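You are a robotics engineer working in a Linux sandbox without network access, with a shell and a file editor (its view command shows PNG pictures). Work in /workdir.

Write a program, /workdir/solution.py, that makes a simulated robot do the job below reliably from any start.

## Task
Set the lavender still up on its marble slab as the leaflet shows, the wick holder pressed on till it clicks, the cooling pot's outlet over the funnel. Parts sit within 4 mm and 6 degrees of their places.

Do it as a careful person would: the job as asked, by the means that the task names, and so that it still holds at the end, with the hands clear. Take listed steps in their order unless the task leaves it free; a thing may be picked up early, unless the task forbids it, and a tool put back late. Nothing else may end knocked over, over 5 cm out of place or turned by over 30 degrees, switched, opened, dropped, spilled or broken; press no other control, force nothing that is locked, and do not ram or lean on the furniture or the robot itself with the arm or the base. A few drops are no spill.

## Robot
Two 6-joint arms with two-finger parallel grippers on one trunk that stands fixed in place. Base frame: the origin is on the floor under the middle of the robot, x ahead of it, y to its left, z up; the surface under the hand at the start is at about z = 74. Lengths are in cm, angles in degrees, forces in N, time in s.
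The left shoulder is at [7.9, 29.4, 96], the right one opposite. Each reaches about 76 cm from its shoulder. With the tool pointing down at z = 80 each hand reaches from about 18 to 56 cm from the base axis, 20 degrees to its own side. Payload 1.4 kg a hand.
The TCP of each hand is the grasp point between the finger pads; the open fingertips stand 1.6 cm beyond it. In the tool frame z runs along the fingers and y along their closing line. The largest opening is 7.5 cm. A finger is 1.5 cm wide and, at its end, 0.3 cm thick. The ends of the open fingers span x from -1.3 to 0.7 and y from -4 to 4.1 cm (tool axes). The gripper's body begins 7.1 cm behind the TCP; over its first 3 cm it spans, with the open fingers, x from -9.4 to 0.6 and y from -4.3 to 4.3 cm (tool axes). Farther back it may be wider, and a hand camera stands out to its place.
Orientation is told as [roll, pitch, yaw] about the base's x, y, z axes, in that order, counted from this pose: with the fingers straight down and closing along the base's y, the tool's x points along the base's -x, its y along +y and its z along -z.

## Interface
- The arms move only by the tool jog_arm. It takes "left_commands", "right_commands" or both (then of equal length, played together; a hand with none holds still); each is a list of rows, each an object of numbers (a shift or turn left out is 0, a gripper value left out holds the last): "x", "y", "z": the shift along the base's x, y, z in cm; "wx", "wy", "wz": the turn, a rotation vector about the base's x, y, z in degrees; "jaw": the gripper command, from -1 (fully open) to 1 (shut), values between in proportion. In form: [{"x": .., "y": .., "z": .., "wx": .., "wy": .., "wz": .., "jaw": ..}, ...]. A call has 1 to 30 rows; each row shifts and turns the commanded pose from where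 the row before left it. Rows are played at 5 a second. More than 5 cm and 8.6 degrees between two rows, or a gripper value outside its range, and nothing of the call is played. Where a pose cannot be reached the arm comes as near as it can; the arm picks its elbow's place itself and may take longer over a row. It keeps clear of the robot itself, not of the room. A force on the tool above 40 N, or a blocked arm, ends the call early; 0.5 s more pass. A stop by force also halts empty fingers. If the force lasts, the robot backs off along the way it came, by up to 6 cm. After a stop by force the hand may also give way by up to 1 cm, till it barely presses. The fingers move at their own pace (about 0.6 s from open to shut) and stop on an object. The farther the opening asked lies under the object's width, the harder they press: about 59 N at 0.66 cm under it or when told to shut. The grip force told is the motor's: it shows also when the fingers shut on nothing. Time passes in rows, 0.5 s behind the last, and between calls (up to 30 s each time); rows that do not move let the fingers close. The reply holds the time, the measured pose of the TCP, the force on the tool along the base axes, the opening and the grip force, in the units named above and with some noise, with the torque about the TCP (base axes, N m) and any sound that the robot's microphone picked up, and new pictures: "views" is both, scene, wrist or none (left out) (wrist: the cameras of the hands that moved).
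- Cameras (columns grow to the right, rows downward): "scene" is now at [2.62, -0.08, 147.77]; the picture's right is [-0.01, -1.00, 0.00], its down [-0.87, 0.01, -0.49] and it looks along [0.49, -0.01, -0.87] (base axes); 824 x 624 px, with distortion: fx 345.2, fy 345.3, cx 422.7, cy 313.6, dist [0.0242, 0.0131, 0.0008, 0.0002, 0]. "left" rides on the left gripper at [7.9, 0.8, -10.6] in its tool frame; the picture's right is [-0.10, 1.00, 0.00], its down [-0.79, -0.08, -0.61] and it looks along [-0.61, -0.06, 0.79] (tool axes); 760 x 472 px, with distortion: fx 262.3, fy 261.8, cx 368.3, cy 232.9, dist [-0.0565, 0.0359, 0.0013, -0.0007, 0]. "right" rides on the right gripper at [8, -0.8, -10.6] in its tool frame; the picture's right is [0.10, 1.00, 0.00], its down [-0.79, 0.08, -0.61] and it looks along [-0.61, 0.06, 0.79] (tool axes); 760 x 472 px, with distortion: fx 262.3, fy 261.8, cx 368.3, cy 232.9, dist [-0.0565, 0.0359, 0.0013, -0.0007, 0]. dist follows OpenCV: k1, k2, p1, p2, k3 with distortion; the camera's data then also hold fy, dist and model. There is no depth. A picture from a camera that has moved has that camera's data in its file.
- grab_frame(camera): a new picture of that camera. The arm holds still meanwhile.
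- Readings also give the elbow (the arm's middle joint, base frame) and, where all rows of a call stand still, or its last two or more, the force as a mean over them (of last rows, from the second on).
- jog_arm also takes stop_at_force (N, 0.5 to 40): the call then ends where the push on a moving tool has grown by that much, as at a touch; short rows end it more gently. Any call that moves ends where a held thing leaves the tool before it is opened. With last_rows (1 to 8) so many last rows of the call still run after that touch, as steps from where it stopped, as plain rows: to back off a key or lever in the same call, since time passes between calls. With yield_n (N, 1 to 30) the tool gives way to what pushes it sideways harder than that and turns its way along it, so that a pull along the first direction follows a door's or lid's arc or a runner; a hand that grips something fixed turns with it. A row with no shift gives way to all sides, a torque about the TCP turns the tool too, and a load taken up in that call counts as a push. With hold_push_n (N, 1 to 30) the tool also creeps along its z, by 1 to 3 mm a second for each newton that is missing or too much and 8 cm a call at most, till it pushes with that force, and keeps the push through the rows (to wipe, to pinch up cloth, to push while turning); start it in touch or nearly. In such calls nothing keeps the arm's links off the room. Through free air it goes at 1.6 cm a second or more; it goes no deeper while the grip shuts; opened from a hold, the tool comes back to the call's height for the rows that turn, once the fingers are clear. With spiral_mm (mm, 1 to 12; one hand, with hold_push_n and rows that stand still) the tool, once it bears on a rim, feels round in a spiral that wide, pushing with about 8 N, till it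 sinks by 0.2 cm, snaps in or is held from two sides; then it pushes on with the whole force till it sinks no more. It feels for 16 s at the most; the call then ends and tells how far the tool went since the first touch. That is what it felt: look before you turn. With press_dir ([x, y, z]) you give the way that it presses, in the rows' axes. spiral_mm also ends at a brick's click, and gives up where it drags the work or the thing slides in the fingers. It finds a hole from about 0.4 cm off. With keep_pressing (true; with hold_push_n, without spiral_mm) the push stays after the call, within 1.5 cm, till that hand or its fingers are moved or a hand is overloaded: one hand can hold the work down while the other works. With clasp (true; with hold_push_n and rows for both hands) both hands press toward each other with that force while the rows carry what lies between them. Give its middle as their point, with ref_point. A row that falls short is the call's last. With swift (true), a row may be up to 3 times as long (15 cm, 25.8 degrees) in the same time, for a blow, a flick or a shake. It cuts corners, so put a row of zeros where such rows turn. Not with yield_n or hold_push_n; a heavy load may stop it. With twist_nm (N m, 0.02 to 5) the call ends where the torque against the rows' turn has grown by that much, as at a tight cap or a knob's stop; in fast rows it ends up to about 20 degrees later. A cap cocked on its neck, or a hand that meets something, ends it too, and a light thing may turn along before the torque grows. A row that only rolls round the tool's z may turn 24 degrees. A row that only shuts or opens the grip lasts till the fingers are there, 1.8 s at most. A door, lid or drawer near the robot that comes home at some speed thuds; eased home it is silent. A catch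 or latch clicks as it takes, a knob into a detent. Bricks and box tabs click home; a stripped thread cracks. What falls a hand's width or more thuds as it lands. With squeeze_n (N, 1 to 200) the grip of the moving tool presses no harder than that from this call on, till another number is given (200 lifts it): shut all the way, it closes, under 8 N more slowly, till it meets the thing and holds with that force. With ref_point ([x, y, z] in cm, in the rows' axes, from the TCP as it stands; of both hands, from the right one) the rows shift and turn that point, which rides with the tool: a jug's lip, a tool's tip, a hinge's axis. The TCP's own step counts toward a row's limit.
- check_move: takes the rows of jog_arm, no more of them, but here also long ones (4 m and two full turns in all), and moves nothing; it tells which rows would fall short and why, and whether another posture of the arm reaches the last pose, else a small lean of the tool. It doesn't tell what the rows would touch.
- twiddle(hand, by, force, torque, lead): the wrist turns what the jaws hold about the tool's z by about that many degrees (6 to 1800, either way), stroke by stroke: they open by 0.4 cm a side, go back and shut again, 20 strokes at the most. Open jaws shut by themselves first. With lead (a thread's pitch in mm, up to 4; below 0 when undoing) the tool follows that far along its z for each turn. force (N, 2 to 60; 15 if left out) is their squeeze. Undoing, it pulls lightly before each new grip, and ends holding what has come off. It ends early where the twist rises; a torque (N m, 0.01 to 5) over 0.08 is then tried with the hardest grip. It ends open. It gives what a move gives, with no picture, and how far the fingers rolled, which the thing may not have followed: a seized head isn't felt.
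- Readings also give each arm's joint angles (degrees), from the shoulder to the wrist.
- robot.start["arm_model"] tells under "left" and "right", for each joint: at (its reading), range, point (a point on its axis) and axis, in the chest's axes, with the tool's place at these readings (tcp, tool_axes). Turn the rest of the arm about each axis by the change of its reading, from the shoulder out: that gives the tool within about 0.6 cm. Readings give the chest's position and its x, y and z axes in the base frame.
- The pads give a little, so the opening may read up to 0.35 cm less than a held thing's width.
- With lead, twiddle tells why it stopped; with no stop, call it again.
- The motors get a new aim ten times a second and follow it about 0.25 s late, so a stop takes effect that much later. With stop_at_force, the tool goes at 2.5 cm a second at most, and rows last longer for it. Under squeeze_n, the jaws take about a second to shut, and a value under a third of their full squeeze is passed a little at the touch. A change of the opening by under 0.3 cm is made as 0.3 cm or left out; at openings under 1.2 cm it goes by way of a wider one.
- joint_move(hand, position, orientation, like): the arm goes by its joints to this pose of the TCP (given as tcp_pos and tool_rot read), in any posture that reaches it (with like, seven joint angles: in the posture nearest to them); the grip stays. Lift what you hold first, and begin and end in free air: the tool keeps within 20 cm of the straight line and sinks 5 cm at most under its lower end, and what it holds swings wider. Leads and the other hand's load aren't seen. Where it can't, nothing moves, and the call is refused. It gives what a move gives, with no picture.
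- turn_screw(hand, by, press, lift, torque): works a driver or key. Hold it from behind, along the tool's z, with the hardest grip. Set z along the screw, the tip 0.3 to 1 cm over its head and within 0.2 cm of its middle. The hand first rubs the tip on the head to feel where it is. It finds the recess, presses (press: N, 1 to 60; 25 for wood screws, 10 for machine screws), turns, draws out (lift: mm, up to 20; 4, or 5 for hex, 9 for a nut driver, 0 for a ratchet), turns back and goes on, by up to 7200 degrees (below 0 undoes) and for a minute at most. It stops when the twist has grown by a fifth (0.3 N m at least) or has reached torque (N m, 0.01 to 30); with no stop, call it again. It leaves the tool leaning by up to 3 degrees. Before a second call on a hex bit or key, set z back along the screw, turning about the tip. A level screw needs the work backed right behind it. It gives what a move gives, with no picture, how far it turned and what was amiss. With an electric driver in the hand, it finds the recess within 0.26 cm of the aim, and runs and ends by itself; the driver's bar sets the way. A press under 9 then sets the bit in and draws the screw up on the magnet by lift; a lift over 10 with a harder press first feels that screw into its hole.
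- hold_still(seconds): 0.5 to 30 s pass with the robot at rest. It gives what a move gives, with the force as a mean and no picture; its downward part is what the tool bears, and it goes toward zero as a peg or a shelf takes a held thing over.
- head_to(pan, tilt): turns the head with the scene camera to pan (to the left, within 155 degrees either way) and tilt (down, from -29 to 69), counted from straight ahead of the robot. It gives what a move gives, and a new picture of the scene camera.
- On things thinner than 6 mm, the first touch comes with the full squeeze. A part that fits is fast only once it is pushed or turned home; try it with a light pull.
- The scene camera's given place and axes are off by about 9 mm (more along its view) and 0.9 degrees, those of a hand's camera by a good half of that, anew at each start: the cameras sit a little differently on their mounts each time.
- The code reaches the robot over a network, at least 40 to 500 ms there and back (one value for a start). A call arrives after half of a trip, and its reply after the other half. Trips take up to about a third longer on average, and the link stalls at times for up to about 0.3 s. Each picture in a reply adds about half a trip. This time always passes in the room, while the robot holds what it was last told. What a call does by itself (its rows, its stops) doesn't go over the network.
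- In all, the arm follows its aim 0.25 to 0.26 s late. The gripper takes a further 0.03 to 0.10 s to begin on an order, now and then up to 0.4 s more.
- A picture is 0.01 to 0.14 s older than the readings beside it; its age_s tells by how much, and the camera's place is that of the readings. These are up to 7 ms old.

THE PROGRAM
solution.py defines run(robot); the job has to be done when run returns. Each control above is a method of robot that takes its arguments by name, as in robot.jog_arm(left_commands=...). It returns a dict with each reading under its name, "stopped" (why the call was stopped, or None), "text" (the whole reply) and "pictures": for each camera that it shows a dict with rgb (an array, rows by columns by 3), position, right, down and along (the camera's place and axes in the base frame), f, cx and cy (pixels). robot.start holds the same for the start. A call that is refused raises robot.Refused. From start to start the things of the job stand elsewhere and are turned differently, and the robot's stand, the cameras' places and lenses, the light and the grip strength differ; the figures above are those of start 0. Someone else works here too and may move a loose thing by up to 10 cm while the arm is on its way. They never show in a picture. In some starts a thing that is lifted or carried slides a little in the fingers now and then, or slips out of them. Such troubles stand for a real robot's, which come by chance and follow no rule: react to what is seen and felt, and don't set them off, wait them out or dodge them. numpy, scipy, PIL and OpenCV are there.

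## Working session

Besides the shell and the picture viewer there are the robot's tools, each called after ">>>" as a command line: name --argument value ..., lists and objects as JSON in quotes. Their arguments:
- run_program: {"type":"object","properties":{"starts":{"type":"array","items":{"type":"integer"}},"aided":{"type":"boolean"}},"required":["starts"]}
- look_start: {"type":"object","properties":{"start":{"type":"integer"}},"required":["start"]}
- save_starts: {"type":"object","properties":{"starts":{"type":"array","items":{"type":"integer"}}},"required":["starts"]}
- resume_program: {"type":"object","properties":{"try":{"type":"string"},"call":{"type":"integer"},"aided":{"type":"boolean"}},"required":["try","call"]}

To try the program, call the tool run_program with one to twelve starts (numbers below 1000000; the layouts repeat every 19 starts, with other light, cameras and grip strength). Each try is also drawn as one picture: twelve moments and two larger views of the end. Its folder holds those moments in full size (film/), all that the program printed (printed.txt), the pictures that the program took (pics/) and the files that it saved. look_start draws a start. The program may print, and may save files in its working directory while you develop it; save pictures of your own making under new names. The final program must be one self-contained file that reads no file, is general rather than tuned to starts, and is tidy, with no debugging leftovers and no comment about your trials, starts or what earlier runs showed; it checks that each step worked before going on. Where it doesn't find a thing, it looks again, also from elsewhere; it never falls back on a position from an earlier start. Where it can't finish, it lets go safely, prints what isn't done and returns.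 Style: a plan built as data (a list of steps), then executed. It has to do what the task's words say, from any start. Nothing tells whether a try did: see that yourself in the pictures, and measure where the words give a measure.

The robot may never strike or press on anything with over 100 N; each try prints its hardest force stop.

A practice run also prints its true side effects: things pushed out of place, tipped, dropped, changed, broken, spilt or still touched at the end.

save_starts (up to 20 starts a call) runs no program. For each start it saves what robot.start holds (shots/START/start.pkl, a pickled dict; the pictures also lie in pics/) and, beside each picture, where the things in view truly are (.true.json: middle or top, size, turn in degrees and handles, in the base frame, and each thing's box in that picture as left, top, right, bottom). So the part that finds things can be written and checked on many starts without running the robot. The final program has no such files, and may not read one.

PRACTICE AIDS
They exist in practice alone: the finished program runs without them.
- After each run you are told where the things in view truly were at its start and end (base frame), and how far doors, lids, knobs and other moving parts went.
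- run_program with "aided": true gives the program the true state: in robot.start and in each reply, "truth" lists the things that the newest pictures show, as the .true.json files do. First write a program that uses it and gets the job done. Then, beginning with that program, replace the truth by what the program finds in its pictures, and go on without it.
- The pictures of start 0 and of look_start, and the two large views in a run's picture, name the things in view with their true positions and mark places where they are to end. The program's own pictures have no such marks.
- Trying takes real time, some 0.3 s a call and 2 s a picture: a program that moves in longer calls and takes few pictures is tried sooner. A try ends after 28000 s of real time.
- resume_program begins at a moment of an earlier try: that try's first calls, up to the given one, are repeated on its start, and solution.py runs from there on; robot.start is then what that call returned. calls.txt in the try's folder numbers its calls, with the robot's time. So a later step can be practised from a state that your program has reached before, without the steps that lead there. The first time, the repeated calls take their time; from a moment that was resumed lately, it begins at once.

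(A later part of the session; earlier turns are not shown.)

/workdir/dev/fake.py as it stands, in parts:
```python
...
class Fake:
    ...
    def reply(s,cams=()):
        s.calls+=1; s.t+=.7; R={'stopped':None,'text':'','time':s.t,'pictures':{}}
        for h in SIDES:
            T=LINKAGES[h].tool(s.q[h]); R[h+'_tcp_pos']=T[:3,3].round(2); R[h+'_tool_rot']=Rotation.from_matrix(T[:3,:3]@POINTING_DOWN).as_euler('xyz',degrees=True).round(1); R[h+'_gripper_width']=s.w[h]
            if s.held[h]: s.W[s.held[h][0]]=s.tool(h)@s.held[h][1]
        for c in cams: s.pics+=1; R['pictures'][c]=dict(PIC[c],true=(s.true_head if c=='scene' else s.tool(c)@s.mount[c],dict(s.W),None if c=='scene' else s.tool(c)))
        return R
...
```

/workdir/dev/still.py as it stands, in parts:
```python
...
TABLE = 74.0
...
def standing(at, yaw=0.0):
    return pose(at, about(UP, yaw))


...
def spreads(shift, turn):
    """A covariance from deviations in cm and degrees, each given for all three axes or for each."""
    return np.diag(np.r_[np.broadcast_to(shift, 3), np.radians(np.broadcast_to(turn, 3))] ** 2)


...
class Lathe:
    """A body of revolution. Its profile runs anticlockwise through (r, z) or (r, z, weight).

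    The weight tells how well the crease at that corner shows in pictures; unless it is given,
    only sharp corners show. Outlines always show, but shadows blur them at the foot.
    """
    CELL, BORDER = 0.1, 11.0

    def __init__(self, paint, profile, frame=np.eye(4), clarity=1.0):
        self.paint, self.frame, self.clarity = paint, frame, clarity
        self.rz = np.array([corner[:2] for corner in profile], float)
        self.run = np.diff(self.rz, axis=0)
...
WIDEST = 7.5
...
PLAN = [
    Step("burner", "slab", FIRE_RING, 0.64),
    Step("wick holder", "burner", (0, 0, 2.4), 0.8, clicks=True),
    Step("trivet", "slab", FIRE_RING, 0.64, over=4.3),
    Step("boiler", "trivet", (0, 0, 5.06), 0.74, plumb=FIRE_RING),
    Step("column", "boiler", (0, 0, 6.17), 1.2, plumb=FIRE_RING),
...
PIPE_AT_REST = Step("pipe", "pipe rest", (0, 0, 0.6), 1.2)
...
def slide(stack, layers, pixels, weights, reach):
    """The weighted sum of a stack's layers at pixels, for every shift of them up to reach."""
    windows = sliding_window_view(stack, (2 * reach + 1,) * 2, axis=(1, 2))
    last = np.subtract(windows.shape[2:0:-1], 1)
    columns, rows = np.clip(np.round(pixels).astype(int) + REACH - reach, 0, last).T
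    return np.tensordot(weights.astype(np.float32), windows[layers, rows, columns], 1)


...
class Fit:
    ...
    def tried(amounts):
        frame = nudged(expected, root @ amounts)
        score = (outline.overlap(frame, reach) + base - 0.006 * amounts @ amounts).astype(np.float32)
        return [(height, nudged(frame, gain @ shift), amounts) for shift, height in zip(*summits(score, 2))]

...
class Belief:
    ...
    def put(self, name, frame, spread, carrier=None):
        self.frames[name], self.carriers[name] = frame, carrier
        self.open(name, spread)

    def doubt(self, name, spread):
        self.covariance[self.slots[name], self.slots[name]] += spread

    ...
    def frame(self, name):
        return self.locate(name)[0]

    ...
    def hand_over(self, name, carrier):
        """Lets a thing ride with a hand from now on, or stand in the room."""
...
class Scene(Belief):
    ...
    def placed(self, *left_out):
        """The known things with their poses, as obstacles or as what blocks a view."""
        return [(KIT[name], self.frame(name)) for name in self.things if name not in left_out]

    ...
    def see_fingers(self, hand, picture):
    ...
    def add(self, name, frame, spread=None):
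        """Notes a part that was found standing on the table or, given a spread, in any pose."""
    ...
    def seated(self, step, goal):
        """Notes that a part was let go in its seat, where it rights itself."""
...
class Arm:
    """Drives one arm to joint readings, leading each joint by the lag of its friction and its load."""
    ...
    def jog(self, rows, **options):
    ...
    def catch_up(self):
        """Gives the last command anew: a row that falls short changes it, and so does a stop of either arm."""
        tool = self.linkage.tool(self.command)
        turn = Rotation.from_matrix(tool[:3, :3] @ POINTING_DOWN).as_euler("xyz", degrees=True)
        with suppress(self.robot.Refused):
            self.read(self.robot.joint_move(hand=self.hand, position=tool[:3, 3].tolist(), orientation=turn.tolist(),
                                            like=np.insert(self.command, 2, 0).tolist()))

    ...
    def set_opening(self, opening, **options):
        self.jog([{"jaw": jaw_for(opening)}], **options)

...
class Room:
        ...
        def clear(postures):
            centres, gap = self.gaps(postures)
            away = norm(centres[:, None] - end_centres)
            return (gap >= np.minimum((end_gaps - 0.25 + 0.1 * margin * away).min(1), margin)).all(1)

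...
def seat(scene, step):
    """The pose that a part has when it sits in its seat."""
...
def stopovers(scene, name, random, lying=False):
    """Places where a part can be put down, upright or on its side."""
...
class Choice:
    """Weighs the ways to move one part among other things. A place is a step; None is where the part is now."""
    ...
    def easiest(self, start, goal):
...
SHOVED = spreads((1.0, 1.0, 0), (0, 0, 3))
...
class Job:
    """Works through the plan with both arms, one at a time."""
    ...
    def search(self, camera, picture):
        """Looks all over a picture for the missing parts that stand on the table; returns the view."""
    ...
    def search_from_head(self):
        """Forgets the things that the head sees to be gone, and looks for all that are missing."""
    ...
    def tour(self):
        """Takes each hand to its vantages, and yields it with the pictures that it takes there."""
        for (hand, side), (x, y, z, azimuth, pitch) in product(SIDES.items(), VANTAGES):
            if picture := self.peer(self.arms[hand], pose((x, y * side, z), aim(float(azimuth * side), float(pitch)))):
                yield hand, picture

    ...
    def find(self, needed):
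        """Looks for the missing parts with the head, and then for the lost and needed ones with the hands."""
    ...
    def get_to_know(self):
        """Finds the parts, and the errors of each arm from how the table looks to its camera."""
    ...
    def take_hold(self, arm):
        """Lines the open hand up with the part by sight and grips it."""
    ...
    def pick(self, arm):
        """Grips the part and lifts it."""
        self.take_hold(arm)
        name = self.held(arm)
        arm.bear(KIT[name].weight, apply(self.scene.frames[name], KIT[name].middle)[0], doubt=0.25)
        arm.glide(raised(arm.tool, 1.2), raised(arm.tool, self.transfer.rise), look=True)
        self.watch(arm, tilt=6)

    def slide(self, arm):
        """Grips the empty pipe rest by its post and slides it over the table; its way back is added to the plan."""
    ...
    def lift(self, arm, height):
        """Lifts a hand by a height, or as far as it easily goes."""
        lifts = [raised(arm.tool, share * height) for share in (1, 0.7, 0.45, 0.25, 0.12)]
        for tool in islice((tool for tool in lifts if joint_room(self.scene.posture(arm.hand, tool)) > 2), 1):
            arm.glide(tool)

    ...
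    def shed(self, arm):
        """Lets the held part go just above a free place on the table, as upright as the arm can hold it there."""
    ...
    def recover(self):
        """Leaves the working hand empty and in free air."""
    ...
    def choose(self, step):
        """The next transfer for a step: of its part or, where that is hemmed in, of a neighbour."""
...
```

```bash
cd /workdir; cat dev/exp10.py; cd dev; export OMP_NUM_THREADS=1 OPENBLAS_NUM_THREADS=1; python lg.py 044_start105 0 9999 | awk '/PLAN thermometer/{f=1} f' | cut -c1-230 | head -130
```

```text
"""short practice plans: sliding the rest, dropped wick holders and thermometers"""
import os,re,logger,numpy as np, still as S
from still import *
from dropper import Dropper
KIND={10:'rest',29:'rest',48:'rest',59:'wick',2:'wick',7:'wick',12:'wick',6:'wick',52:'thermometer',14:'thermometer',1:'thermometer',5:'thermometer',8:'thermometer'}
def rest(robot,st,put):
    job=Job(robot,PLAN); job.get_to_know(); sc=job.scene
    c=Choice(sc,'pipe',sc.placed('pipe')); stops=[s for s in islice(stopovers(sc,'pipe',job.random,True),60) if s.seat[1]>-12]
    job.transfer=min((c.easiest(None,s) for s in stops),key=lambda w:w.cost); st['step']='pipe'
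    if np.isinf(job.transfer.cost): job.transfer=c.easiest(None,PIPE_AT_REST)
    arm=job.arms[job.transfer.hand]; job.pick(arm); job.shed(arm); job.transfer=None; job.find({'thermometer'})
    job.done=[PLAN[-2]]; goal=min(islice(stopovers(sc,'thermometer',job.random),20),key=lambda s:s.seat[1]); job.plan=[PLAN[-2],goal]
    job.carry_out(); job.leave()
def run(robot):
    k=int(re.search(r'start(\d+)',os.getcwd())[1]); kind=KIND[k]; logger.CAP=170
    if kind=='rest': return logger.run(robot,main=rest)
    D=Dropper(k); name='wick holder' if kind=='wick' else kind; todo=[name]
    S.PLAN[:]=PLAN[:2]+PLAN[2:] if kind=='wick' else [PLAN[7],Step('thermometer','flask',(0,0,3.8),1.15)]+[p for p in PLAN if p.part not in('flask','thermometer')]
    def want(st):
        if st['step'] in todo: todo.remove(st['step']); return True
    att=S.Job.attempt
    def attempt(job,step):
        if len(job.done)>=2: job.leave(); raise SystemError('enough')
        att(job,step)
    S.Job.attempt=attempt; D.want=want; logger.run(robot,hook=D)
PLAN thermometer onto pipe right cost 11.0 pitch 58
283 t656 r2556 attempt/advance/pick/take_hold/go/catch_up 0r  [ 54.74 -35.24  84.09] F [-0.  1. -1.] w 4.49 
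284 t660 r2566 attempt/advance/pick/take_hold/go/travel 14r  [ 76.6  -38.75  82.21] F [3. 0. 2.] w 5.0 
   see284 the6 | true-sla [ 30.5 -25.1   0.1] err [0.22 0.3  0.03] tilt 0/0.0
PRINT Trouble with the thermometer: the thermometer is not where it should be.
285 t661 r2570 attempt/recover/withdraw/set_opening 1r  [ 76.39 -38.73  81.79] F [ 2. -0.  1.] w 5.0 
286 t662 r2572 attempt/find/search_from_head/park/go/catch_up 0r  [ 76.38 -38.72  81.77] F [ 2. -0.  2.] w 5.0 
287 t666 r2581 attempt/find/search_from_head/park/go/travel 18r  [ 25.05 -48.08 100.05] F [ 3. -2.  2.] w 5.0 
288 t667 r2585 attempt/find/search_from_head 0r  [ 25.03 -48.07 100.05] F [ 4. -2.  1.] w 5.0 
   see288 lea63 sla50 pip57 pip84 pot34 coi63 boi64 tri44 dom59 fla56 fun49 the62 | true-sla [ 30.5 -25.1   0.1] err [0.15 0.26 0.05] tilt 0/0.0
PLAN thermometer onto pipe right cost 12.7 pitch 58
289 t681 r2626 attempt/advance/pick/take_hold/go/catch_up 0r  [ 24.86 -48.03 100.03] F [ 3. -2.  1.] w 5.0 
290 t685 r2638 attempt/advance/pick/take_hold/go/travel 18r  [ 76.96 -38.37  83.51] F [ 1. -1.  3.] w 5.0 
   see290 the14 | true-sla [ 30.5 -25.1   0.1] err [0.15 0.26 0.05] tilt 0/0.0
PRINT Trouble with the thermometer: the thermometer is not where it should be.
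291 t686 r2641 attempt/recover/withdraw/set_opening 1r  [ 76.8  -38.35  83.1 ] F [0. 0. 2.] w 5.0 
292 t687 r2643 attempt/find/search_from_head/park/go/catch_up 0r  [ 76.8  -38.35  83.07] F [1. 0. 2.] w 5.0 
293 t692 r2653 attempt/find/search_from_head/park/go/travel 18r  [ 25.13 -47.91 100.06] F [ 4. -1.  2.] w 5.0 
294 t693 r2656 attempt/find/search_from_head 0r  [ 25.08 -47.89 100.05] F [ 4. -2.  1.] w 5.0 
   see294 lea63 sla49 pip58 pip84 pot36 coi58 boi65 tri42 dom63 fla55 fun49 the63 | true-sla [ 30.5 -25.1   0.1] err [0.16 0.27 0.05] tilt 0/0.0
295 t696 r2665 attempt/find/track_down/close_views/peer/go/catch_up 0r  [ 25.06 -47.9  100.04] F [ 4. -2.  1.] w 5.0 
296 t700 r2675 attempt/find/track_down/close_views/peer/go/travel 16r  [ 36.47 -12.25  85.21] F [1. 1. 2.] w 7.5 
   see296 sla42 pot52 pip73 boi58 tri41 ped58 fla43 bur44 fun44 | true-sla [ 30.5 -25.1   0.1] err [0.16 0.27 0.05] tilt 0/0.0
297 t701 r2678 attempt/find/track_down/close_views/peer/go/catch_up 0r  [ 36.39 -12.29  85.11] F [ 1. -0.  3.] w 7.5 
298 t704 r2686 attempt/find/track_down/close_views/peer/go/travel 13r  [ 37.96 -23.83  91.34] F [ 1.  1. -2.] w 7.5 
   see298 sla45 pip61 pot47 ped56 boi40 tri38 fla55 col25 dom53 fun60 | true-sla [ 30.5 -25.1   0.1] err [0.17 0.27 0.05] tilt 0/0.0
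299 t720 r2736 attempt/find/track_down/close_views/peer/go/catch_up 0r  [ 38.12 -23.89  91.54] F [ 1.  1. -2.] w 7.5 
300 t723 r2743 attempt/find/track_down/close_views/peer/go/travel 11r  [ 39.08 -24.02  80.27] F [ 0. -1.  2.] w 7.5 
   see300 sla45 pip70 pot44 ped60 tri49 fla51 fun52 | true-sla [ 30.5 -25.1   0.1] err [0.16 0.27 0.05] tilt 0/0.0
301 t724 r2747 attempt/find/track_down/close_views/peer/park/go/catch_up 0r  [ 39.09 -24.01  80.26] F [ 1. -1.  3.] w 7.5 
302 t727 r2753 attempt/find/track_down/close_views/peer/park/go/travel 13r  [ 24.98 -48.01  99.87] F [ 2.  1. -2.] w 7.5 
303 t728 r2755 attempt/find/track_down/close_views/peer/go/catch_up 0r  [ 24.05  47.72 100.34] F [-0.  0.  1.] w 4.27 
304 t735 r2774 attempt/find/track_down/close_views/peer/go/travel 25r  [ 35.52 -18.27  86.82] F [-2.  7. -0.] w 7.48 
   see304 sla44 pot52 boi58 pip71 tri51 col43 ped58 fla39 bur57 fun39 | true-sla [ 30.5 -25.1   0.1] err [0.17 0.29 0.05] tilt 0/0.0
305 t754 r2831 attempt/find/track_down/close_views/peer/park/go/catch_up 0r  [ 35.49 -18.52  86.9 ] F [-2.  4. -0.] w 7.48 
306 t761 r2849 attempt/find/track_down/close_views/peer/park/go/travel 26r  [24.99 48.01 99.93] F [4. 2. 1.] w 7.48 
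307 t762 r2850 attempt/find/track_down/close_views/peer/go/catch_up 0r  [ 24.99 -48.23 100.31] F [ 2.  0. -1.] w 7.5 
308 t765 r2859 attempt/find/track_down/close_views/peer/go/travel 13r  [ 35.51 -12.97  91.23] F [3. 2. 1.] w 7.5 
   see308 sla45 pot45 pip73 boi57 tri44 ped56 fla48 fun55 | true-sla [ 30.5 -25.1   0.1] err [0.17 0.29 0.05] tilt 0/0.0
309 t767 r2863 attempt/find/track_down/close_views/peer/go/catch_up 0r  [ 35.54 -12.95  91.24] F [3. 2. 0.] w 7.5 
310 t771 r2875 attempt/find/track_down/close_views/peer/go/travel 19r  [ 48.75 -26.36  91.63] F [-7.  3. -2.] w 7.5 
   see310 pip44 pot44 coi51 fla64 fun65 dom60 | true-sla [ 30.5 -25.1   0.1] err [0.17 0.29 0.05] tilt 0/0.0
311 t785 r2917 attempt/find/track_down/close_views/peer/go/catch_up 0r  [ 48.81 -26.4   91.66] F [-7.  2. -1.] w 7.5 
312 t789 r2927 attempt/find/track_down/close_views/peer/go/travel 17r  [ 63.07 -38.38  91.22] F [-6.  1. -1.] w 7.5 
   see312  | true-sla [ 30.5 -25.1   0.1] err [0.17 0.29 0.05] tilt 0/0.0
PLAN thermometer onto pipe right cost 14.3 pitch 60
313 t801 r2962 attempt/advance/pick/take_hold/go/catch_up 0r  [ 63.12 -38.49  91.19] F [-5.  2. -0.] w 7.5 
314 t804 r2968 attempt/advance/pick/take_hold/go/travel 8r  [ 76.59 -38.83  82.46] F [-3. -1.  2.] w 5.0 
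   see314 the45 | true-sla [ 30.5 -25.1   0.1] err [0.25 0.32 0.04] tilt 0/0.0
315 t806 r2976 attempt/advance/pick/take_hold/glide 8r  [ 76.6  -38.18  77.85] F [-5.  1.  2.] w 5.0 
   see315 the53 | true-sla [ 30.5 -25.1   0.1] err [0.35 0.32 0.04] tilt 0/0.0
316 t809 r2981 attempt/advance/pick/take_hold/glide 5r  [ 76.34 -38.49  76.76] F [-7.  1.  3.] w 5.0 
317 t810 r2984 attempt/advance/pick/take_hold/trim 3r  [ 75.86 -38.6   75.58] F [-5.  1.  5.] w 5.0 
318 t811 r2987 attempt/advance/pick/take_hold/trim 3r  [ 76.19 -38.63  75.96] F [-3.  1.  1.] w 5.0 
319 t812 r2991 attempt/advance/pick/take_hold/trim 4r  [ 76.26 -38.66  76.42] F [ 8. -1. -3.] w 5.0 
320 t814 r2996 attempt/advance/pick/take_hold/set_opening 1r {'squeeze_n': 22} [ 76.29 -38.71  76.48] F [ 6. -0.  1.] w 2.88 
321 t816 r3004 attempt/advance/pick/glide 7r  [ 76.7  -38.78  81.99] F [ 5. -1. -4.] w 2.88 
   load 0.27
   see321 the76 | true-sla [ 30.9 -25.2   5.7] err [ 0.48  0.34 -0.04] tilt 1/1.2
322 t822 r3022 attempt/advance/place/carry/go/travel 19r  [ 45.43  -5.42 105.72] F [5. 2. 1.] w 2.87 
   load 0.21
   see322 pip60 dom59 the79 | true-pip [0.1 6.7 7.9] err [-0.26 -0.07  0.03] tilt 1/0.6
323 t824 r3030 attempt/advance/place/lower/glide 5r  [ 45.13  -5.31 104.23] F [2. 2. 2.] w 2.87 
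   load 0.17
   see323 pip59 dom53 the79 | true-pip [-0.3  6.8  6.4] err [-0.17 -0.09  0.01] tilt 1/0.2
324 t826 r3039 attempt/advance/place/lower/poise/trim/trim 3r  [ 45.13  -5.38 104.22] F [0. 1. 0.] w 2.87 
325 t827 r3043 attempt/advance/place/lower/poise/trim/trim 3r  [ 45.1   -5.35 104.21] F [-0. -1. -1.] w 2.87 
326 t829 r3048 attempt/advance/place/lower/sink/trim/trim 3r  [ 45.21  -5.31 103.67] F [-1. -1.  1.] w 2.87 
327 t830 r3060 attempt/advance/place/lower/sink/trim/trim 3r  [ 45.21  -5.28 103.53] F [-2. -2.  2.] w 2.87 
328 t831 r3080 attempt/advance/place/lower/sink/trim/trim 3r  [ 45.33  -5.26 102.83] F [-1. -2.  1.] w 2.87 
329 t832 r3096 attempt/advance/place/lower/sink/glide 3r  [ 45.18  -5.28 102.66] F [4. 2. 1.] w 2.87 
330 t833 r3106 attempt/advance/place/lower/look 1r  [ 45.19  -5.27 102.66] F [4. 3. 2.] w 2.87 
   see330 pip64 dom50 the74 | true-pip [-0.2  6.8  4.8] err [-0.24 -0.08 -0.02] tilt 1/0.2
331 t835 r3124 attempt/advance/place/release/set_opening 1r  [ 45.23  -5.34 102.63] F [1. 0. 0.] w 5.07 
332 t837 r3130 attempt/advance/place/release/glide 7r  [ 45.27  -5.31 107.14] F [-4. -1. -2.] w 5.07 
   see332 pip54 the62 | true-pip [-0.2  6.8  4.8] err [-0.24 -0.09 -0.04] tilt 0/0.1
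PLAN pipe rest onto  right cost 2.5 pitch 47
333 t839 r3136 attempt/advance/slide/take_hold/go/catch_up 0r  [ 45.27  -5.3  107.16] F [-4. -2. -3.] w 5.07 
334 t843 r3146 attempt/advance/slide/take_hold/go/travel 17r  [ 54.84 -35.52  83.62] F [ 1. -1.  3.] w 4.49 
   see334 sla49 pot51 fla40 fun41 pip72
335 t846 r3155 attempt/advance/slide/take_hold/glide 7r  [ 54.78 -35.54  79.38] F [-0.  0.  2.] w 4.49 
   see335 sla58 pot53 fla54 fun62 pip77
336 t849 r3161 attempt/advance/slide/take_hold/glide 4r  [ 54.86 -35.42  78.82] F [ 0. -1.  3.] w 4.49 
337 t850 r3166 attempt/advance/slide/take_hold/set_opening 1r {'squeeze_n': 60.0} [ 54.86 -35.39  78.8 ] F [-3. -1.  5.] w 2.53 
338 t855 r3185 attempt/advance/slide/glide 20r  [ 62.83 -36.09  78.92] F [-10.   2.   2.] w 2.53 
339 t856 r3187 attempt/advance/slide/release/set_opening 1r  [ 62.85 -36.05  78.75] F [-6.  1.  1.] w 4.54 
340 t858 r3193 attempt/advance/slide/release/glide 8r  [ 62.94 -36.08  83.66] F [ 1. -0. -3.] w 4.54 
   see340 pip69
341 t860 r3197 search_from_head/park/go/catch_up 0r  [ 62.96 -36.08  83.71] F [ 1. -0. -3.] w 4.54 
342 t863 r3204 search_from_head/park/go/travel 14r  [ 24.97 -48.09 100.04] F [ 3. -2.  1.] w 4.54 
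343 t864 r3208 search_from_head 0r  [ 24.94 -48.08 100.05] F [ 4. -2.  2.] w 4.54 
   see343 lea64 sla49 pip50 pip82 pot32 coi50 boi64 tri45 dom54 fla60 the33 fun50
PRINT The still is set up.
```

```bash
cd /workdir/dev; cat > exp11.py <<'E'
"""practice: clear the way to the far thermometer, then grip it several times"""
import os,re,logger,numpy as np, still as S
from still import *
def rest(robot,st,put):
    job=Job(robot,PLAN); job.get_to_know(); sc=job.scene
    c=Choice(sc,'pipe',sc.placed('pipe')); stops=[s for s in islice(stopovers(sc,'pipe',job.random,True),60) if s.seat[1]>-12]
    job.transfer=min((c.easiest(None,s) for s in stops),key=lambda w:w.cost); st['step']='pipe'
    if np.isinf(job.transfer.cost): job.transfer=c.easiest(None,PIPE_AT_REST)
    arm=job.arms[job.transfer.hand]; job.pick(arm); job.shed(arm); job.transfer=None; job.find({'thermometer'})
    job.done=[PLAN[-2]]; goal=min(islice(stopovers(sc,'thermometer',job.random),20),key=lambda s:s.seat[1]); job.plan=[PLAN[-2],goal]
    so=S.Arm.set_opening
    def so2(a,opening,**k):
        if opening==0 and job.transfer.step.part=='thermometer':
            a.jog([{'z':0.0}],views='wrist'); put('shot',st['n'],'before',a.reply['pictures'][a.hand],a.tool,sc.frame('thermometer'),job.transfer,a.joints)
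            so(a,opening,views='wrist',**k); put('shot',st['n'],'after',a.reply['pictures'][a.hand],a.tool,sc.frame('thermometer'),job.transfer,a.joints)
        else: so(a,opening,**k)
    S.Arm.set_opening=so2
    n=0
    while n<4:
        try:
            job.transfer=job.choose(goal); arm=job.arms[job.transfer.hand]
            if job.transfer.step.part=='pipe rest': job.slide(arm); job.transfer=None; continue
            n+=1; job.take_hold(arm); S.print('gripped',arm.opening); sc.hand_over('thermometer',None)
            arm.set_opening(job.transfer.grip.opening); job.lift(arm,5); sc.tried.clear(); sc.doubt('thermometer',SHOVED); job.transfer=None; job.search_from_head()
        except Trouble as t:
            S.print('trouble',t); n+=0.01
            if not job.transfer: break
            job.recover(); job.losses.clear(); job.search_from_head()
            if 'thermometer' not in sc.things: break
def run(robot):
    logger.CAP=170; logger.run(robot,main=rest)
E
printf "import sys; sys.path.insert(0,'/workdir/dev')\nfrom exp11 import run\n" > ../solution.py
```

```text
(no output)
```

>>> run_program --starts '[2005,105,86,67]' --aided true

```text
start 2005: the program ran to its end; ended at 123 s after 43 calls; force stops 0; side effects: none; picture: runs/046_start2005/film.png
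truly, at the start (base frame, cm): marble slab middle [46.1, -13.7, 75.0], turned -87.0 degrees; spirit burner middle [43.3, 40.5, 75.6], turned -68.0 degrees; iron trivet middle [44.1, 14.3, 76.9], turned 82.0 degrees; copper boiler middle [56.3, 14.7, 77.7], turned -88.0 degrees; copper column middle [67.9, 27.1, 76.8], turned 163.0 degrees; lavender sieve middle [33.0, 22.7, 77.0], turned 168.0 degrees; onion dome middle [55.5, 26.1, 77.3], turned 91.0 degrees; scent flask middle [42.3, -37.6, 76.5], turned -73.0 degrees; little funnel middle [50.5, -37.7, 75.4], turned -24.0 degrees; walnut pedestal middle [33.2, -23.1, 77.5], turned -175.0 degrees; cooling pot middle [61.5, -18.0, 77.7], turned 68.0 degrees; cooling coil middle [36.3, -53.1, 79.2], turned -56.0 degrees; swan neck pipe middle [63.5, -43.0, 79.4], turned -90.0 degrees; still thermometer middle [76.6, -38.8, 75.1], turned 100.0 degrees; wick holder middle [61.1, 0.0, 74.9], turned -10.0 degrees; pipe holder middle [61.0, -43.0, 77.2], turned -90.0 degrees
truly, at the end (base frame, cm): marble slab middle [46.1, -13.7, 75.0], turned -87.0 degrees; iron trivet middle [44.1, 14.3, 76.9], turned 82.0 degrees; copper boiler middle [56.3, 14.7, 77.7], turned -88.0 degrees; copper column middle [67.9, 27.1, 76.8], turned 163.0 degrees; lavender sieve middle [33.0, 22.7, 77.0], turned 168.0 degrees; onion dome middle [55.5, 26.1, 77.3], turned 91.0 degrees; scent flask middle [42.3, -37.6, 76.5], turned -73.0 degrees; little funnel middle [50.5, -37.7, 75.4], turned -24.0 degrees; walnut pedestal middle [33.2, -23.1, 77.5], turned -175.0 degrees; cooling pot middle [61.5, -18.0, 77.7], turned 68.0 degrees; cooling coil middle [36.3, -53.1, 79.2], turned -56.0 degrees; swan neck pipe middle [61.2, -1.9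, 75.3], turned 0.0 degrees; still thermometer middle [76.6, -38.8, 75.1], turned 100.0 degrees; wick holder middle [61.6, 1.3, 75.0], turned -6.0 degrees; leaflet middle [83.5, -6.7, 87.3], turned -91.0 degrees; pipe holder middle [60.9, -43.0, 77.2], turned -90.0 degrees
[43] trouble no arm can take the thermometer to its place
calls 43 sim 122.8 real 316

start 105: the program ran to its end; ended at 118 s after 42 calls; force stops 0; side effects: none; picture: runs/046_start105/film.png
truly, at the start (base frame, cm): marble slab middle [46.1, -13.7, 75.0], turned -87.0 degrees; spirit burner middle [43.3, 40.5, 75.6], turned -68.0 degrees; iron trivet middle [44.1, 14.3, 76.9], turned 82.0 degrees; copper boiler middle [56.3, 14.7, 77.7], turned -88.0 degrees; copper column middle [67.9, 27.1, 76.8], turned 163.0 degrees; lavender sieve middle [33.0, 22.7, 77.0], turned 168.0 degrees; onion dome middle [55.5, 26.1, 77.3], turned 91.0 degrees; scent flask middle [42.3, -37.6, 76.5], turned -73.0 degrees; little funnel middle [50.5, -37.7, 75.4], turned -24.0 degrees; walnut pedestal middle [33.2, -23.1, 77.5], turned -175.0 degrees; cooling pot middle [61.5, -18.0, 77.7], turned 68.0 degrees; cooling coil middle [36.3, -53.1, 79.2], turned -56.0 degrees; swan neck pipe middle [63.5, -43.0, 79.4], turned -90.0 degrees; still thermometer middle [76.6, -38.8, 75.1], turned 100.0 degrees; wick holder middle [61.1, 0.0, 74.9], turned -10.0 degrees; pipe holder middle [61.0, -43.0, 77.2], turned -90.0 degrees
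truly, at the end (base frame, cm): marble slab middle [46.1, -13.7, 75.0], turned -87.0 degrees; iron trivet middle [44.1, 14.3, 76.9], turned 82.0 degrees; copper boiler middle [56.3, 14.7, 77.7], turned -88.0 degrees; copper column middle [67.9, 27.1, 76.8], turned 163.0 degrees; lavender sieve middle [33.0, 22.7, 77.0], turned 168.0 degrees; onion dome middle [55.5, 26.1, 77.3], turned 91.0 degrees; scent flask middle [42.3, -37.6, 76.5], turned -73.0 degrees; little funnel middle [50.5, -37.7, 75.4], turned -24.0 degrees; walnut pedestal middle [33.2, -23.1, 77.5], turned -175.0 degrees; cooling pot middle [61.5, -18.0, 77.7], turned 68.0 degrees; cooling coil middle [36.3, -53.1, 79.2], turned -56.0 degrees; swan neck pipe middle [60.4, -3.0, 75.0], turned -1.0 degrees; still thermometer middle [76.6, -38.8, 75.1], turned 100.0 degrees; wick holder middle [61.9, 1.8, 74.9], turned -16.0 degrees; leaflet middle [83.5, -6.7, 87.3], turned -91.0 degrees; pipe holder middle [60.9, -43.0, 77.2], turned -91.0 degrees
[42] trouble no arm can take the thermometer to its place
calls 42 sim 117.6 real 304

start 86: the program ran to its end; ended at 125 s after 42 calls; force stops 0; side effects: none; picture: runs/046_start86/film.png
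truly, at the start (base frame, cm): marble slab middle [46.1, -13.7, 75.0], turned -87.0 degrees; spirit burner middle [43.3, 40.5, 75.6], turned -68.0 degrees; iron trivet middle [44.1, 14.3, 76.9], turned 82.0 degrees; copper boiler middle [56.3, 14.7, 77.7], turned -88.0 degrees; copper column middle [67.9, 27.1, 76.8], turned 163.0 degrees; lavender sieve middle [33.0, 22.7, 77.0], turned 168.0 degrees; onion dome middle [55.5, 26.1, 77.3], turned 91.0 degrees; scent flask middle [42.3, -37.6, 76.5], turned -73.0 degrees; little funnel middle [50.5, -37.7, 75.4], turned -24.0 degrees; walnut pedestal middle [33.2, -23.1, 77.5], turned -175.0 degrees; cooling pot middle [61.5, -18.0, 77.7], turned 68.0 degrees; cooling coil middle [36.3, -53.1, 79.2], turned -56.0 degrees; swan neck pipe middle [63.5, -43.0, 79.4], turned -90.0 degrees; still thermometer middle [76.6, -38.8, 75.1], turned 100.0 degrees; wick holder middle [61.1, 0.0, 74.9], turned -10.0 degrees; spindle holder middle [42.5, 85.5, 76.2], turned -90.0 degrees
truly, at the end (base frame, cm): marble slab middle [46.1, -13.7, 75.0], turned -87.0 degrees; spirit burner middle [43.3, 40.5, 75.6], turned -68.0 degrees; iron trivet middle [44.1, 14.3, 76.9], turned 82.0 degrees; copper boiler middle [56.3, 14.7, 77.7], turned -88.0 degrees; copper column middle [67.9, 27.1, 76.8], turned 163.0 degrees; lavender sieve middle [33.0, 22.7, 77.0], turned 168.0 degrees; onion dome middle [55.5, 26.1, 77.3], turned 91.0 degrees; scent flask middle [42.3, -37.6, 76.5], turned -73.0 degrees; little funnel middle [50.5, -37.7, 75.4], turned -24.0 degrees; walnut pedestal middle [33.2, -23.1, 77.5], turned -175.0 degrees; cooling pot middle [61.5, -18.0, 77.7], turned 68.0 degrees; cooling coil middle [36.3, -53.1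, 79.2], turned -56.0 degrees; swan neck pipe middle [60.3, -1.6, 75.0], turned 4.0 degrees; still thermometer middle [76.6, -38.8, 75.1], turned 100.0 degrees; wick holder middle [61.1, 0.0, 74.9], turned -10.0 degrees; leaflet middle [83.5, -6.7, 87.3], turned -91.0 degrees
[42] trouble no arm can take the thermometer to its place
calls 42 sim 124.8 real 335

start 67: the program ran to its end; ended at 358 s after 112 calls; force stops 0; side effects: hs neck on the floor; picture: runs/046_start67/film.png
truly, at the start (base frame, cm): marble slab middle [46.1, -13.7, 75.0], turned -87.0 degrees; spirit burner middle [43.3, 40.5, 75.6], turned -68.0 degrees; iron trivet middle [44.1, 14.3, 76.9], turned 82.0 degrees; copper boiler middle [56.3, 14.7, 77.7], turned -88.0 degrees; copper column middle [67.9, 27.1, 76.8], turned 163.0 degrees; lavender sieve middle [33.0, 22.7, 77.0], turned 168.0 degrees; onion dome middle [55.5, 26.1, 77.3], turned 91.0 degrees; scent flask middle [42.3, -37.6, 76.5], turned -73.0 degrees; little funnel middle [50.5, -37.7, 75.4], turned -24.0 degrees; walnut pedestal middle [33.2, -23.1, 77.5], turned -175.0 degrees; cooling pot middle [61.5, -18.0, 77.7], turned 68.0 degrees; cooling coil middle [36.3, -53.1, 79.2], turned -56.0 degrees; swan neck pipe middle [63.5, -43.0, 79.4], turned -90.0 degrees; still thermometer middle [76.6, -38.8, 75.1], turned 100.0 degrees; wick holder middle [61.1, 0.0, 74.9], turned -10.0 degrees; pipe holder middle [61.0, -43.0, 77.2], turned -90.0 degrees
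truly, at the end (base frame, cm): marble slab middle [46.1, -13.7, 75.0], turned -87.0 degrees; spirit burner middle [43.3, 40.5, 75.6], turned -68.0 degrees; iron trivet middle [44.1, 14.3, 76.9], turned 82.0 degrees; copper boiler middle [56.3, 14.7, 77.7], turned -88.0 degrees; copper column middle [67.9, 27.1, 76.8], turned 163.0 degrees; lavender sieve middle [33.0, 22.7, 77.0], turned 168.0 degrees; onion dome middle [55.5, 26.1, 77.3], turned 91.0 degrees; scent flask middle [42.3, -37.6, 76.5], turned -73.0 degrees; little funnel middle [50.5, -37.7, 75.4], turned -24.0 degrees; walnut pedestal middle [33.2, -23.1, 77.5], turned -175.0 degrees; cooling pot middle [61.5, -18.0, 77.7], turned 68.0 degrees; cooling coil middle [36.3, -53.1, 79.2], turned -56.0 degrees; swan neck pipe middle [30.7, 26.0, 1.0], turned 131.0 degrees; still thermometer middle [76.6, -38.8, 75.1], turned 100.0 degrees; wick holder middle [61.1, 0.0, 74.9], turned -10.0 degrees; leaflet middle [83.5, -6.7, 87.3], turned -91.0 degrees
[112] trouble no arm can take the thermometer to its place
calls 112 sim 358.0 real 831
```

```bash
cd /workdir/dev; cat > exp12.py <<'E'
"""practice: resumed after the pipe is on; the stack is entered by hand, then the thermometer is gripped several times"""
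import os,re,logger,numpy as np, still as S
from still import *
def main(robot,st,put):
    job=Job(robot,PLAN); sc=job.scene
    for a in job.arms.values():
        a.catch_up()
    for h,a in job.arms.items():
        a.set_opening(WIDEST)
    a=job.arms['right']; job.lift(a,9)
    sc.add('slab',standing((46.1,-13.7,TABLE),-87.))
    for s in PLAN[:-1]:
        if s.also: continue
        sc.add(s.part,seat(sc,s),spreads(1.0,1.)); sc.seated(s,seat(sc,s))
    s=PLAN[-2]; sc.add(s.part,seat(sc,s),spreads(1.0,1.)); sc.seated(s,seat(sc,s)); sc.unsure.clear()
    job.done=list(PLAN[:-1]); job.first_view=job.search_from_head(); job.done=list(PLAN[:-1])
    for hand,picture in job.tour():
        sc.see_fingers(hand,picture); job.search(hand+' camera',picture)
    job.first_frames={n:sc.frame(n) for n in sc.things}; S.print('missing',sc.missing,len(job.done))
    so=S.Arm.set_opening
    def so2(a,opening,**k):
        if opening==0 and job.transfer.step.part=='thermometer':
            a.jog([{'z':0.0}],views='wrist'); put('shot',st['n'],'before',a.reply['pictures'][a.hand],a.tool,sc.frame('thermometer'),job.transfer,a.joints)
            so(a,opening,views='wrist',**k); put('shot',st['n'],'after',a.reply['pictures'][a.hand],a.tool,sc.frame('thermometer'),job.transfer,a.joints)
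        else: so(a,opening,**k)
    S.Arm.set_opening=so2
    n=0
    while n<4:
        try:
            job.transfer=job.choose(PLAN[-1]); arm=job.arms[job.transfer.hand]
            if job.transfer.step.part=='pipe rest': job.slide(arm); job.transfer=None; continue
            n+=1; job.take_hold(arm); S.print('gripped',arm.opening); sc.hand_over('thermometer',None)
            arm.set_opening(job.transfer.grip.opening); job.lift(arm,5); sc.tried.clear(); sc.doubt('thermometer',SHOVED); job.transfer=None; job.search_from_head()
        except Trouble as t:
            S.print('trouble',t); n+=0.01
            if not job.transfer: break
            job.recover(); job.losses.clear(); job.search_from_head()
            if 'thermometer' not in sc.things: break
def run(robot):
    logger.CAP=120; logger.run(robot,main=main)
E
printf "import sys; sys.path.insert(0,'/workdir/dev')\nfrom exp12 import run\n" > ../solution.py; sed -n 236,262p ../runs/045_start2005/calls.txt; ls ../runs/045_start2005/pics | grep png | sed -n 105,112p
```

```text
236 583.5 s jog_arm
237 584.8 s jog_arm
238 585.7 s jog_arm
239 588.5 s jog_arm
240 589.6 s jog_arm
241 591.7 s jog_arm
242 594.5 s joint_move
243 599.3 s jog_arm
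244 602.0 s jog_arm
245 604.0 s jog_arm
246 605.1 s jog_arm
247 607.3 s jog_arm
248 613.7 s jog_arm
249 616.7 s jog_arm
250 619.2 s jog_arm
251 620.5 s jog_arm
252 621.9 s jog_arm
253 624.0 s jog_arm
254 626.2 s jog_arm
255 628.0 s jog_arm
256 628.8 s jog_arm
257 631.9 s jog_arm
258 633.0 s jog_arm
259 635.1 s jog_arm
260 638.7 s joint_move
261 642.3 s jog_arm
262 645.4 s jog_arm
301_right.png
304_right.png
307_right.png
308_right.png
313_right.png
314_right.png
315_right.png
324_right.png
```

>>> resume_program --try "045_start2005" --call 259 --aided true

```text
start 2005: the program ran to its end; ended at 831 s after 68 calls; force stops 0; side effects: none; picture: runs/047_start2005/film.png
truly, at the start (base frame, cm): marble slab middle [46.1, -13.7, 75.0], turned -87.0 degrees; spirit burner middle [43.3, 40.5, 75.6], turned -68.0 degrees; iron trivet middle [44.1, 14.3, 76.9], turned 82.0 degrees; copper boiler middle [56.3, 14.7, 77.7], turned -88.0 degrees; copper column middle [67.9, 27.1, 76.8], turned 163.0 degrees; lavender sieve middle [33.0, 22.7, 77.0], turned 168.0 degrees; onion dome middle [55.5, 26.1, 77.3], turned 91.0 degrees; scent flask middle [42.3, -37.6, 76.5], turned -73.0 degrees; little funnel middle [50.5, -37.7, 75.4], turned -24.0 degrees; walnut pedestal middle [33.2, -23.1, 77.5], turned -175.0 degrees; cooling pot middle [61.5, -18.0, 77.7], turned 68.0 degrees; cooling coil middle [36.3, -53.1, 79.2], turned -56.0 degrees; swan neck pipe middle [63.5, -43.0, 79.4], turned -90.0 degrees; still thermometer middle [76.6, -38.8, 75.1], turned 100.0 degrees; wick holder middle [61.1, 0.0, 74.9], turned -10.0 degrees; pipe holder middle [61.0, -43.0, 77.2], turned -90.0 degrees
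truly, at the end (base frame, cm): marble slab middle [46.1, -13.7, 75.0], turned -87.0 degrees; spirit burner middle [45.7, -4.4, 77.0], turned -83.0 degrees; iron trivet middle [45.5, -4.5, 78.3], turned 93.0 degrees; copper boiler middle [45.5, -4.5, 84.1], turned -117.0 degrees; copper column middle [45.5, -4.6, 89.4], turned 143.0 degrees; onion dome middle [45.5, -4.6, 94.6], turned 19.0 degrees; scent flask middle [46.8, -25.0, 77.9], turned -48.0 degrees; little funnel middle [46.8, -25.0, 80.6], turned 40.0 degrees; walnut pedestal middle [46.3, -17.9, 78.9], turned 125.0 degrees; cooling pot middle [46.4, -19.9, 85.5], turned -89.0 degrees; cooling coil middle [46.3, -17.9, 87.9], turned 43.0 degrees; swan neck pipe middle [72.2, -41.4, 75.0], turned -95.0 degrees; still thermometer middle [76.6, -38.8, 75.1], turned 100.0 degrees; pipe holder middle [52.2, -42.6, 77.2], turned -89.0 degrees
[24] missing [] 13
[38] trouble the thermometer stands elsewhere than it seemed
[49] gripped 2.89
[56] trouble the thermometer stands elsewhere than it seemed
[64] trouble the thermometer stands elsewhere than it seemed
calls 68 sim 831.3 real 519
```

```bash
cd /workdir/dev; cp still.py ../solution.py; export OMP_NUM_THREADS=1 OPENBLAS_NUM_THREADS=1; python lg.py 047_start2005 24 9999 | cut -c1-210
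```

```text
24 t688 r135 peer/go/travel 10r  [ 32.93 -22.36  94.54] F [ 5. -0. -0.] w 7.5 
   see24 sla51 pot66 boi59 tri48 fla57 fun51
PRINT missing [] 13
25 t693 r148 take_hold/go/catch_up 0r  [ 32.88 -22.34  94.54] F [4. 0. 1.] w 7.5 
26 t697 r157 take_hold/go/travel 15r  [ 62.76 -36.44  83.12] F [-7.  2.  1.] w 4.5 
   see26 the31 pip67 | true-sla [ 30.5 -25.1   0.1] err [1.98 2.17 0.06] tilt 0/0.0
27 t700 r166 take_hold/glide 7r  [ 63.07 -36.18  79.12] F [-1. -1.  2.] w 4.5 
   see27 the50 pip71 | true-sla [ 30.5 -25.1   0.1] err [2.02 2.23 0.05] tilt 0/0.0
28 t702 r171 take_hold/glide 3r  [ 63.47 -36.07  78.72] F [-7.  0.  2.] w 4.5 
29 t703 r174 take_hold/trim 3r  [ 63.47 -35.87  78.75] F [ 7. -1. -2.] w 4.5 
30 t704 r177 take_hold/trim 3r  [ 63.47 -35.91  78.71] F [ 2.  0. -1.] w 4.5 
31 t706 r180 take_hold/trim 3r  [ 63.22 -35.9   78.67] F [ 8. -1. -3.] w 4.5 
32 t707 r183 take_hold/set_opening 1r {'squeeze_n': 60.0} [ 63.2  -35.9   78.68] F [ 7. -0. -0.] w 2.55 
33 t712 r205 glide 21r  [ 54.15 -35.7   78.59] F [6. 1. 0.] w 2.55 
34 t713 r210 release/set_opening 1r  [ 54.16 -35.6   78.54] F [1. 1. 0.] w 4.55 
35 t716 r216 release/glide 7r  [ 54.31 -35.59  83.36] F [-0.  1. -2.] w 4.55 
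   see35 the65 pip65 | true-sla [ 30.5 -25.1   0.1] err [1.97 2.28 0.05] tilt 0/0.0
PLAN thermometer onto pipe right cost 10.1 pitch 58
36 t728 r255 go/catch_up 0r  [ 54.51 -35.67  83.7 ] F [ 1. -0. -3.] w 4.55 
37 t733 r267 go/travel 18r  [ 76.33 -38.6   82.4 ] F [ 1. -1.  2.] w 5.04 
   see37 the14 | true-sla [ 30.5 -25.1   0.1] err [1.97 2.28 0.05] tilt 0/0.0
38 t734 r272 sight/look 1r  [ 76.16 -38.58  82.  ] F [-0.  0.  4.] w 5.04 
   see38 the49 | true-sla [ 30.5 -25.1   0.1] err [2.6  2.37 0.05] tilt 0/0.0
PRINT trouble the thermometer stands elsewhere than it seemed
39 t736 r276 withdraw/set_opening 1r  [ 76.15 -38.58  81.96] F [0. 1. 2.] w 5.04 
40 t736 r278 park/go/catch_up 0r  [ 76.14 -38.58  81.97] F [-0.  0.  1.] w 5.04 
41 t741 r287 park/go/travel 18r  [ 25.02 -47.99  99.99] F [ 4. -2.  2.] w 5.04 
42 t742 r291 search_from_head 0r  [ 25.01 -47.99  99.98] F [ 4. -2.  2.] w 5.04 
   see42 lea86 sla52 pip16 pip84 pot47 coi53 boi67 tri52 col28 dom59 ped39 fla62 fun47 the53 | true-sla [ 30.5 -25.1   0.1] err [2.29 2.28 0.05] tilt 0/0.0
PLAN thermometer onto pipe right cost 13.7 pitch 60
43 t755 r328 go/catch_up 0r  [ 24.91 -47.95  99.99] F [ 3. -2.  2.] w 5.04 
44 t761 r343 go/travel 28r  [ 76.7  -38.39  82.06] F [-5.  0.  1.] w 5.04 
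   see44 the54 | true-sla [ 30.5 -25.1   0.1] err [2.4  2.25 0.05] tilt 0/0.0
45 t764 r350 glide 8r  [ 76.68 -38.27  77.52] F [-7.  0.  3.] w 5.04 
   see45 the49 | true-sla [ 30.5 -25.1   0.1] err [2.43 2.26 0.05] tilt 0/0.0
46 t766 r357 glide 5r  [ 76.55 -38.16  76.77] F [-6.  1.  2.] w 5.04 
47 t768 r360 trim 3r  [ 76.48 -38.18  76.36] F [-6.  1.  3.] w 5.04 
48 t768 r363 take_hold 1r  [ 76.49 -38.18  76.35] F [-6.  1.  2.] w 5.04 
49 t770 r369 set_opening 1r {'squeeze_n': 22} [ 76.56 -38.19  76.32] F [-5.  1.  2.] w 2.89 
PRINT gripped 2.89
50 t772 r373 set_opening 1r  [ 76.5  -38.22  76.32] F [-4.  1.  2.] w 5.08 
51 t774 r378 glide 7r  [ 77.41 -38.31  83.71] F [ 8. -1. -2.] w 5.08 
52 t775 r380 park/go/catch_up 0r  [ 77.4  -38.3   83.71] F [ 8. -2. -0.] w 5.08 
53 t779 r389 park/go/travel 17r  [ 25.1  -48.    99.93] F [ 3. -3.  1.] w 5.08 
54 t780 r393 search_from_head 0r  [ 25.08 -47.98  99.93] F [ 4. -2.  1.] w 5.08 
   see54 lea84 sla52 pip15 pip84 pot47 coi56 boi67 tri53 col25 dom59 ped37 fla62 fun47 the58 | true-sla [ 30.5 -25.1   0.1] err [2.18 2.18 0.04] tilt 0/0.0
PLAN thermometer onto pipe right cost 11.6 pitch 60
55 t787 r413 go/catch_up 0r  [ 25.01 -47.95  99.94] F [ 4. -2.  1.] w 5.08 
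56 t793 r427 go/travel 27r  [ 76.53 -38.36  81.51] F [-6.  0.  1.] w 5.08 
   see56 the43 | true-sla [ 30.5 -25.1   0.1] err [2.72 2.2  0.02] tilt 0/0.3
PRINT trouble the thermometer stands elsewhere than it seemed
57 t795 r431 withdraw/set_opening 1r  [ 76.53 -38.35  81.5 ] F [-7.  0.  2.] w 5.08 
58 t797 r437 withdraw/lift/glide 9r  [ 76.   -38.32  89.51] F [ 2.  0. -3.] w 5.08 
59 t798 r439 park/go/catch_up 0r  [ 76.01 -38.34  89.51] F [ 2.  1. -3.] w 5.08 
60 t802 r447 park/go/travel 16r  [ 25.02 -47.96 100.05] F [ 3. -2.  2.] w 5.08 
61 t803 r451 search_from_head 0r  [ 25.   -47.96 100.05] F [ 4. -3.  2.] w 5.08 
   see61 lea83 sla52 pip15 pip83 pot47 coi62 boi67 tri53 col25 dom60 ped34 fla63 fun48 the54 | true-sla [ 30.5 -25.1   0.1] err [2.41 2.19 0.  ] tilt 0/0.3
PLAN thermometer onto pipe right cost 15.8 pitch 60
62 t815 r480 go/catch_up 0r  [ 24.86 -47.95 100.04] F [ 2. -3.  1.] w 5.08 
63 t822 r494 go/travel 29r  [ 77.24 -38.54  81.9 ] F [ 1. -0.  2.] w 5.08 
   see63 the17/10 | true-sla [ 30.5 -25.1   0.1] err [2.41 2.19 0.  ] tilt 0/0.3
64 t823 r499 sight/look 1r  [ 77.1  -38.52  81.49] F [ 2. -1.  2.] w 5.08 
   see64 the45 | true-sla [ 30.5 -25.1   0.1] err [2.63 2.21 0.  ] tilt 0/0.3
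PRINT trouble the thermometer stands elsewhere than it seemed
65 t825 r503 withdraw/set_opening 1r  [ 77.09 -38.51  81.46] F [0. 1. 1.] w 5.08 
66 t826 r505 park/go/catch_up 0r  [ 77.09 -38.51  81.44] F [1. 0. 2.] w 5.08 
67 t830 r514 park/go/travel 18r  [ 24.77 -47.94  99.93] F [ 2. -1. -1.] w 5.08 
68 t831 r518 search_from_head 0r  [ 24.75 -47.91  99.94] F [ 2. -1.  0.] w 5.08 
   see68 lea84 sla52 pip15 pip84 pot48 coi57 boi70 tri53 col25 dom61 ped34 fla64 fun48 the52 | true-sla [ 30.5 -25.1   0.1] err [ 2.42  2.2  -0.01] tilt 0/0.3
```

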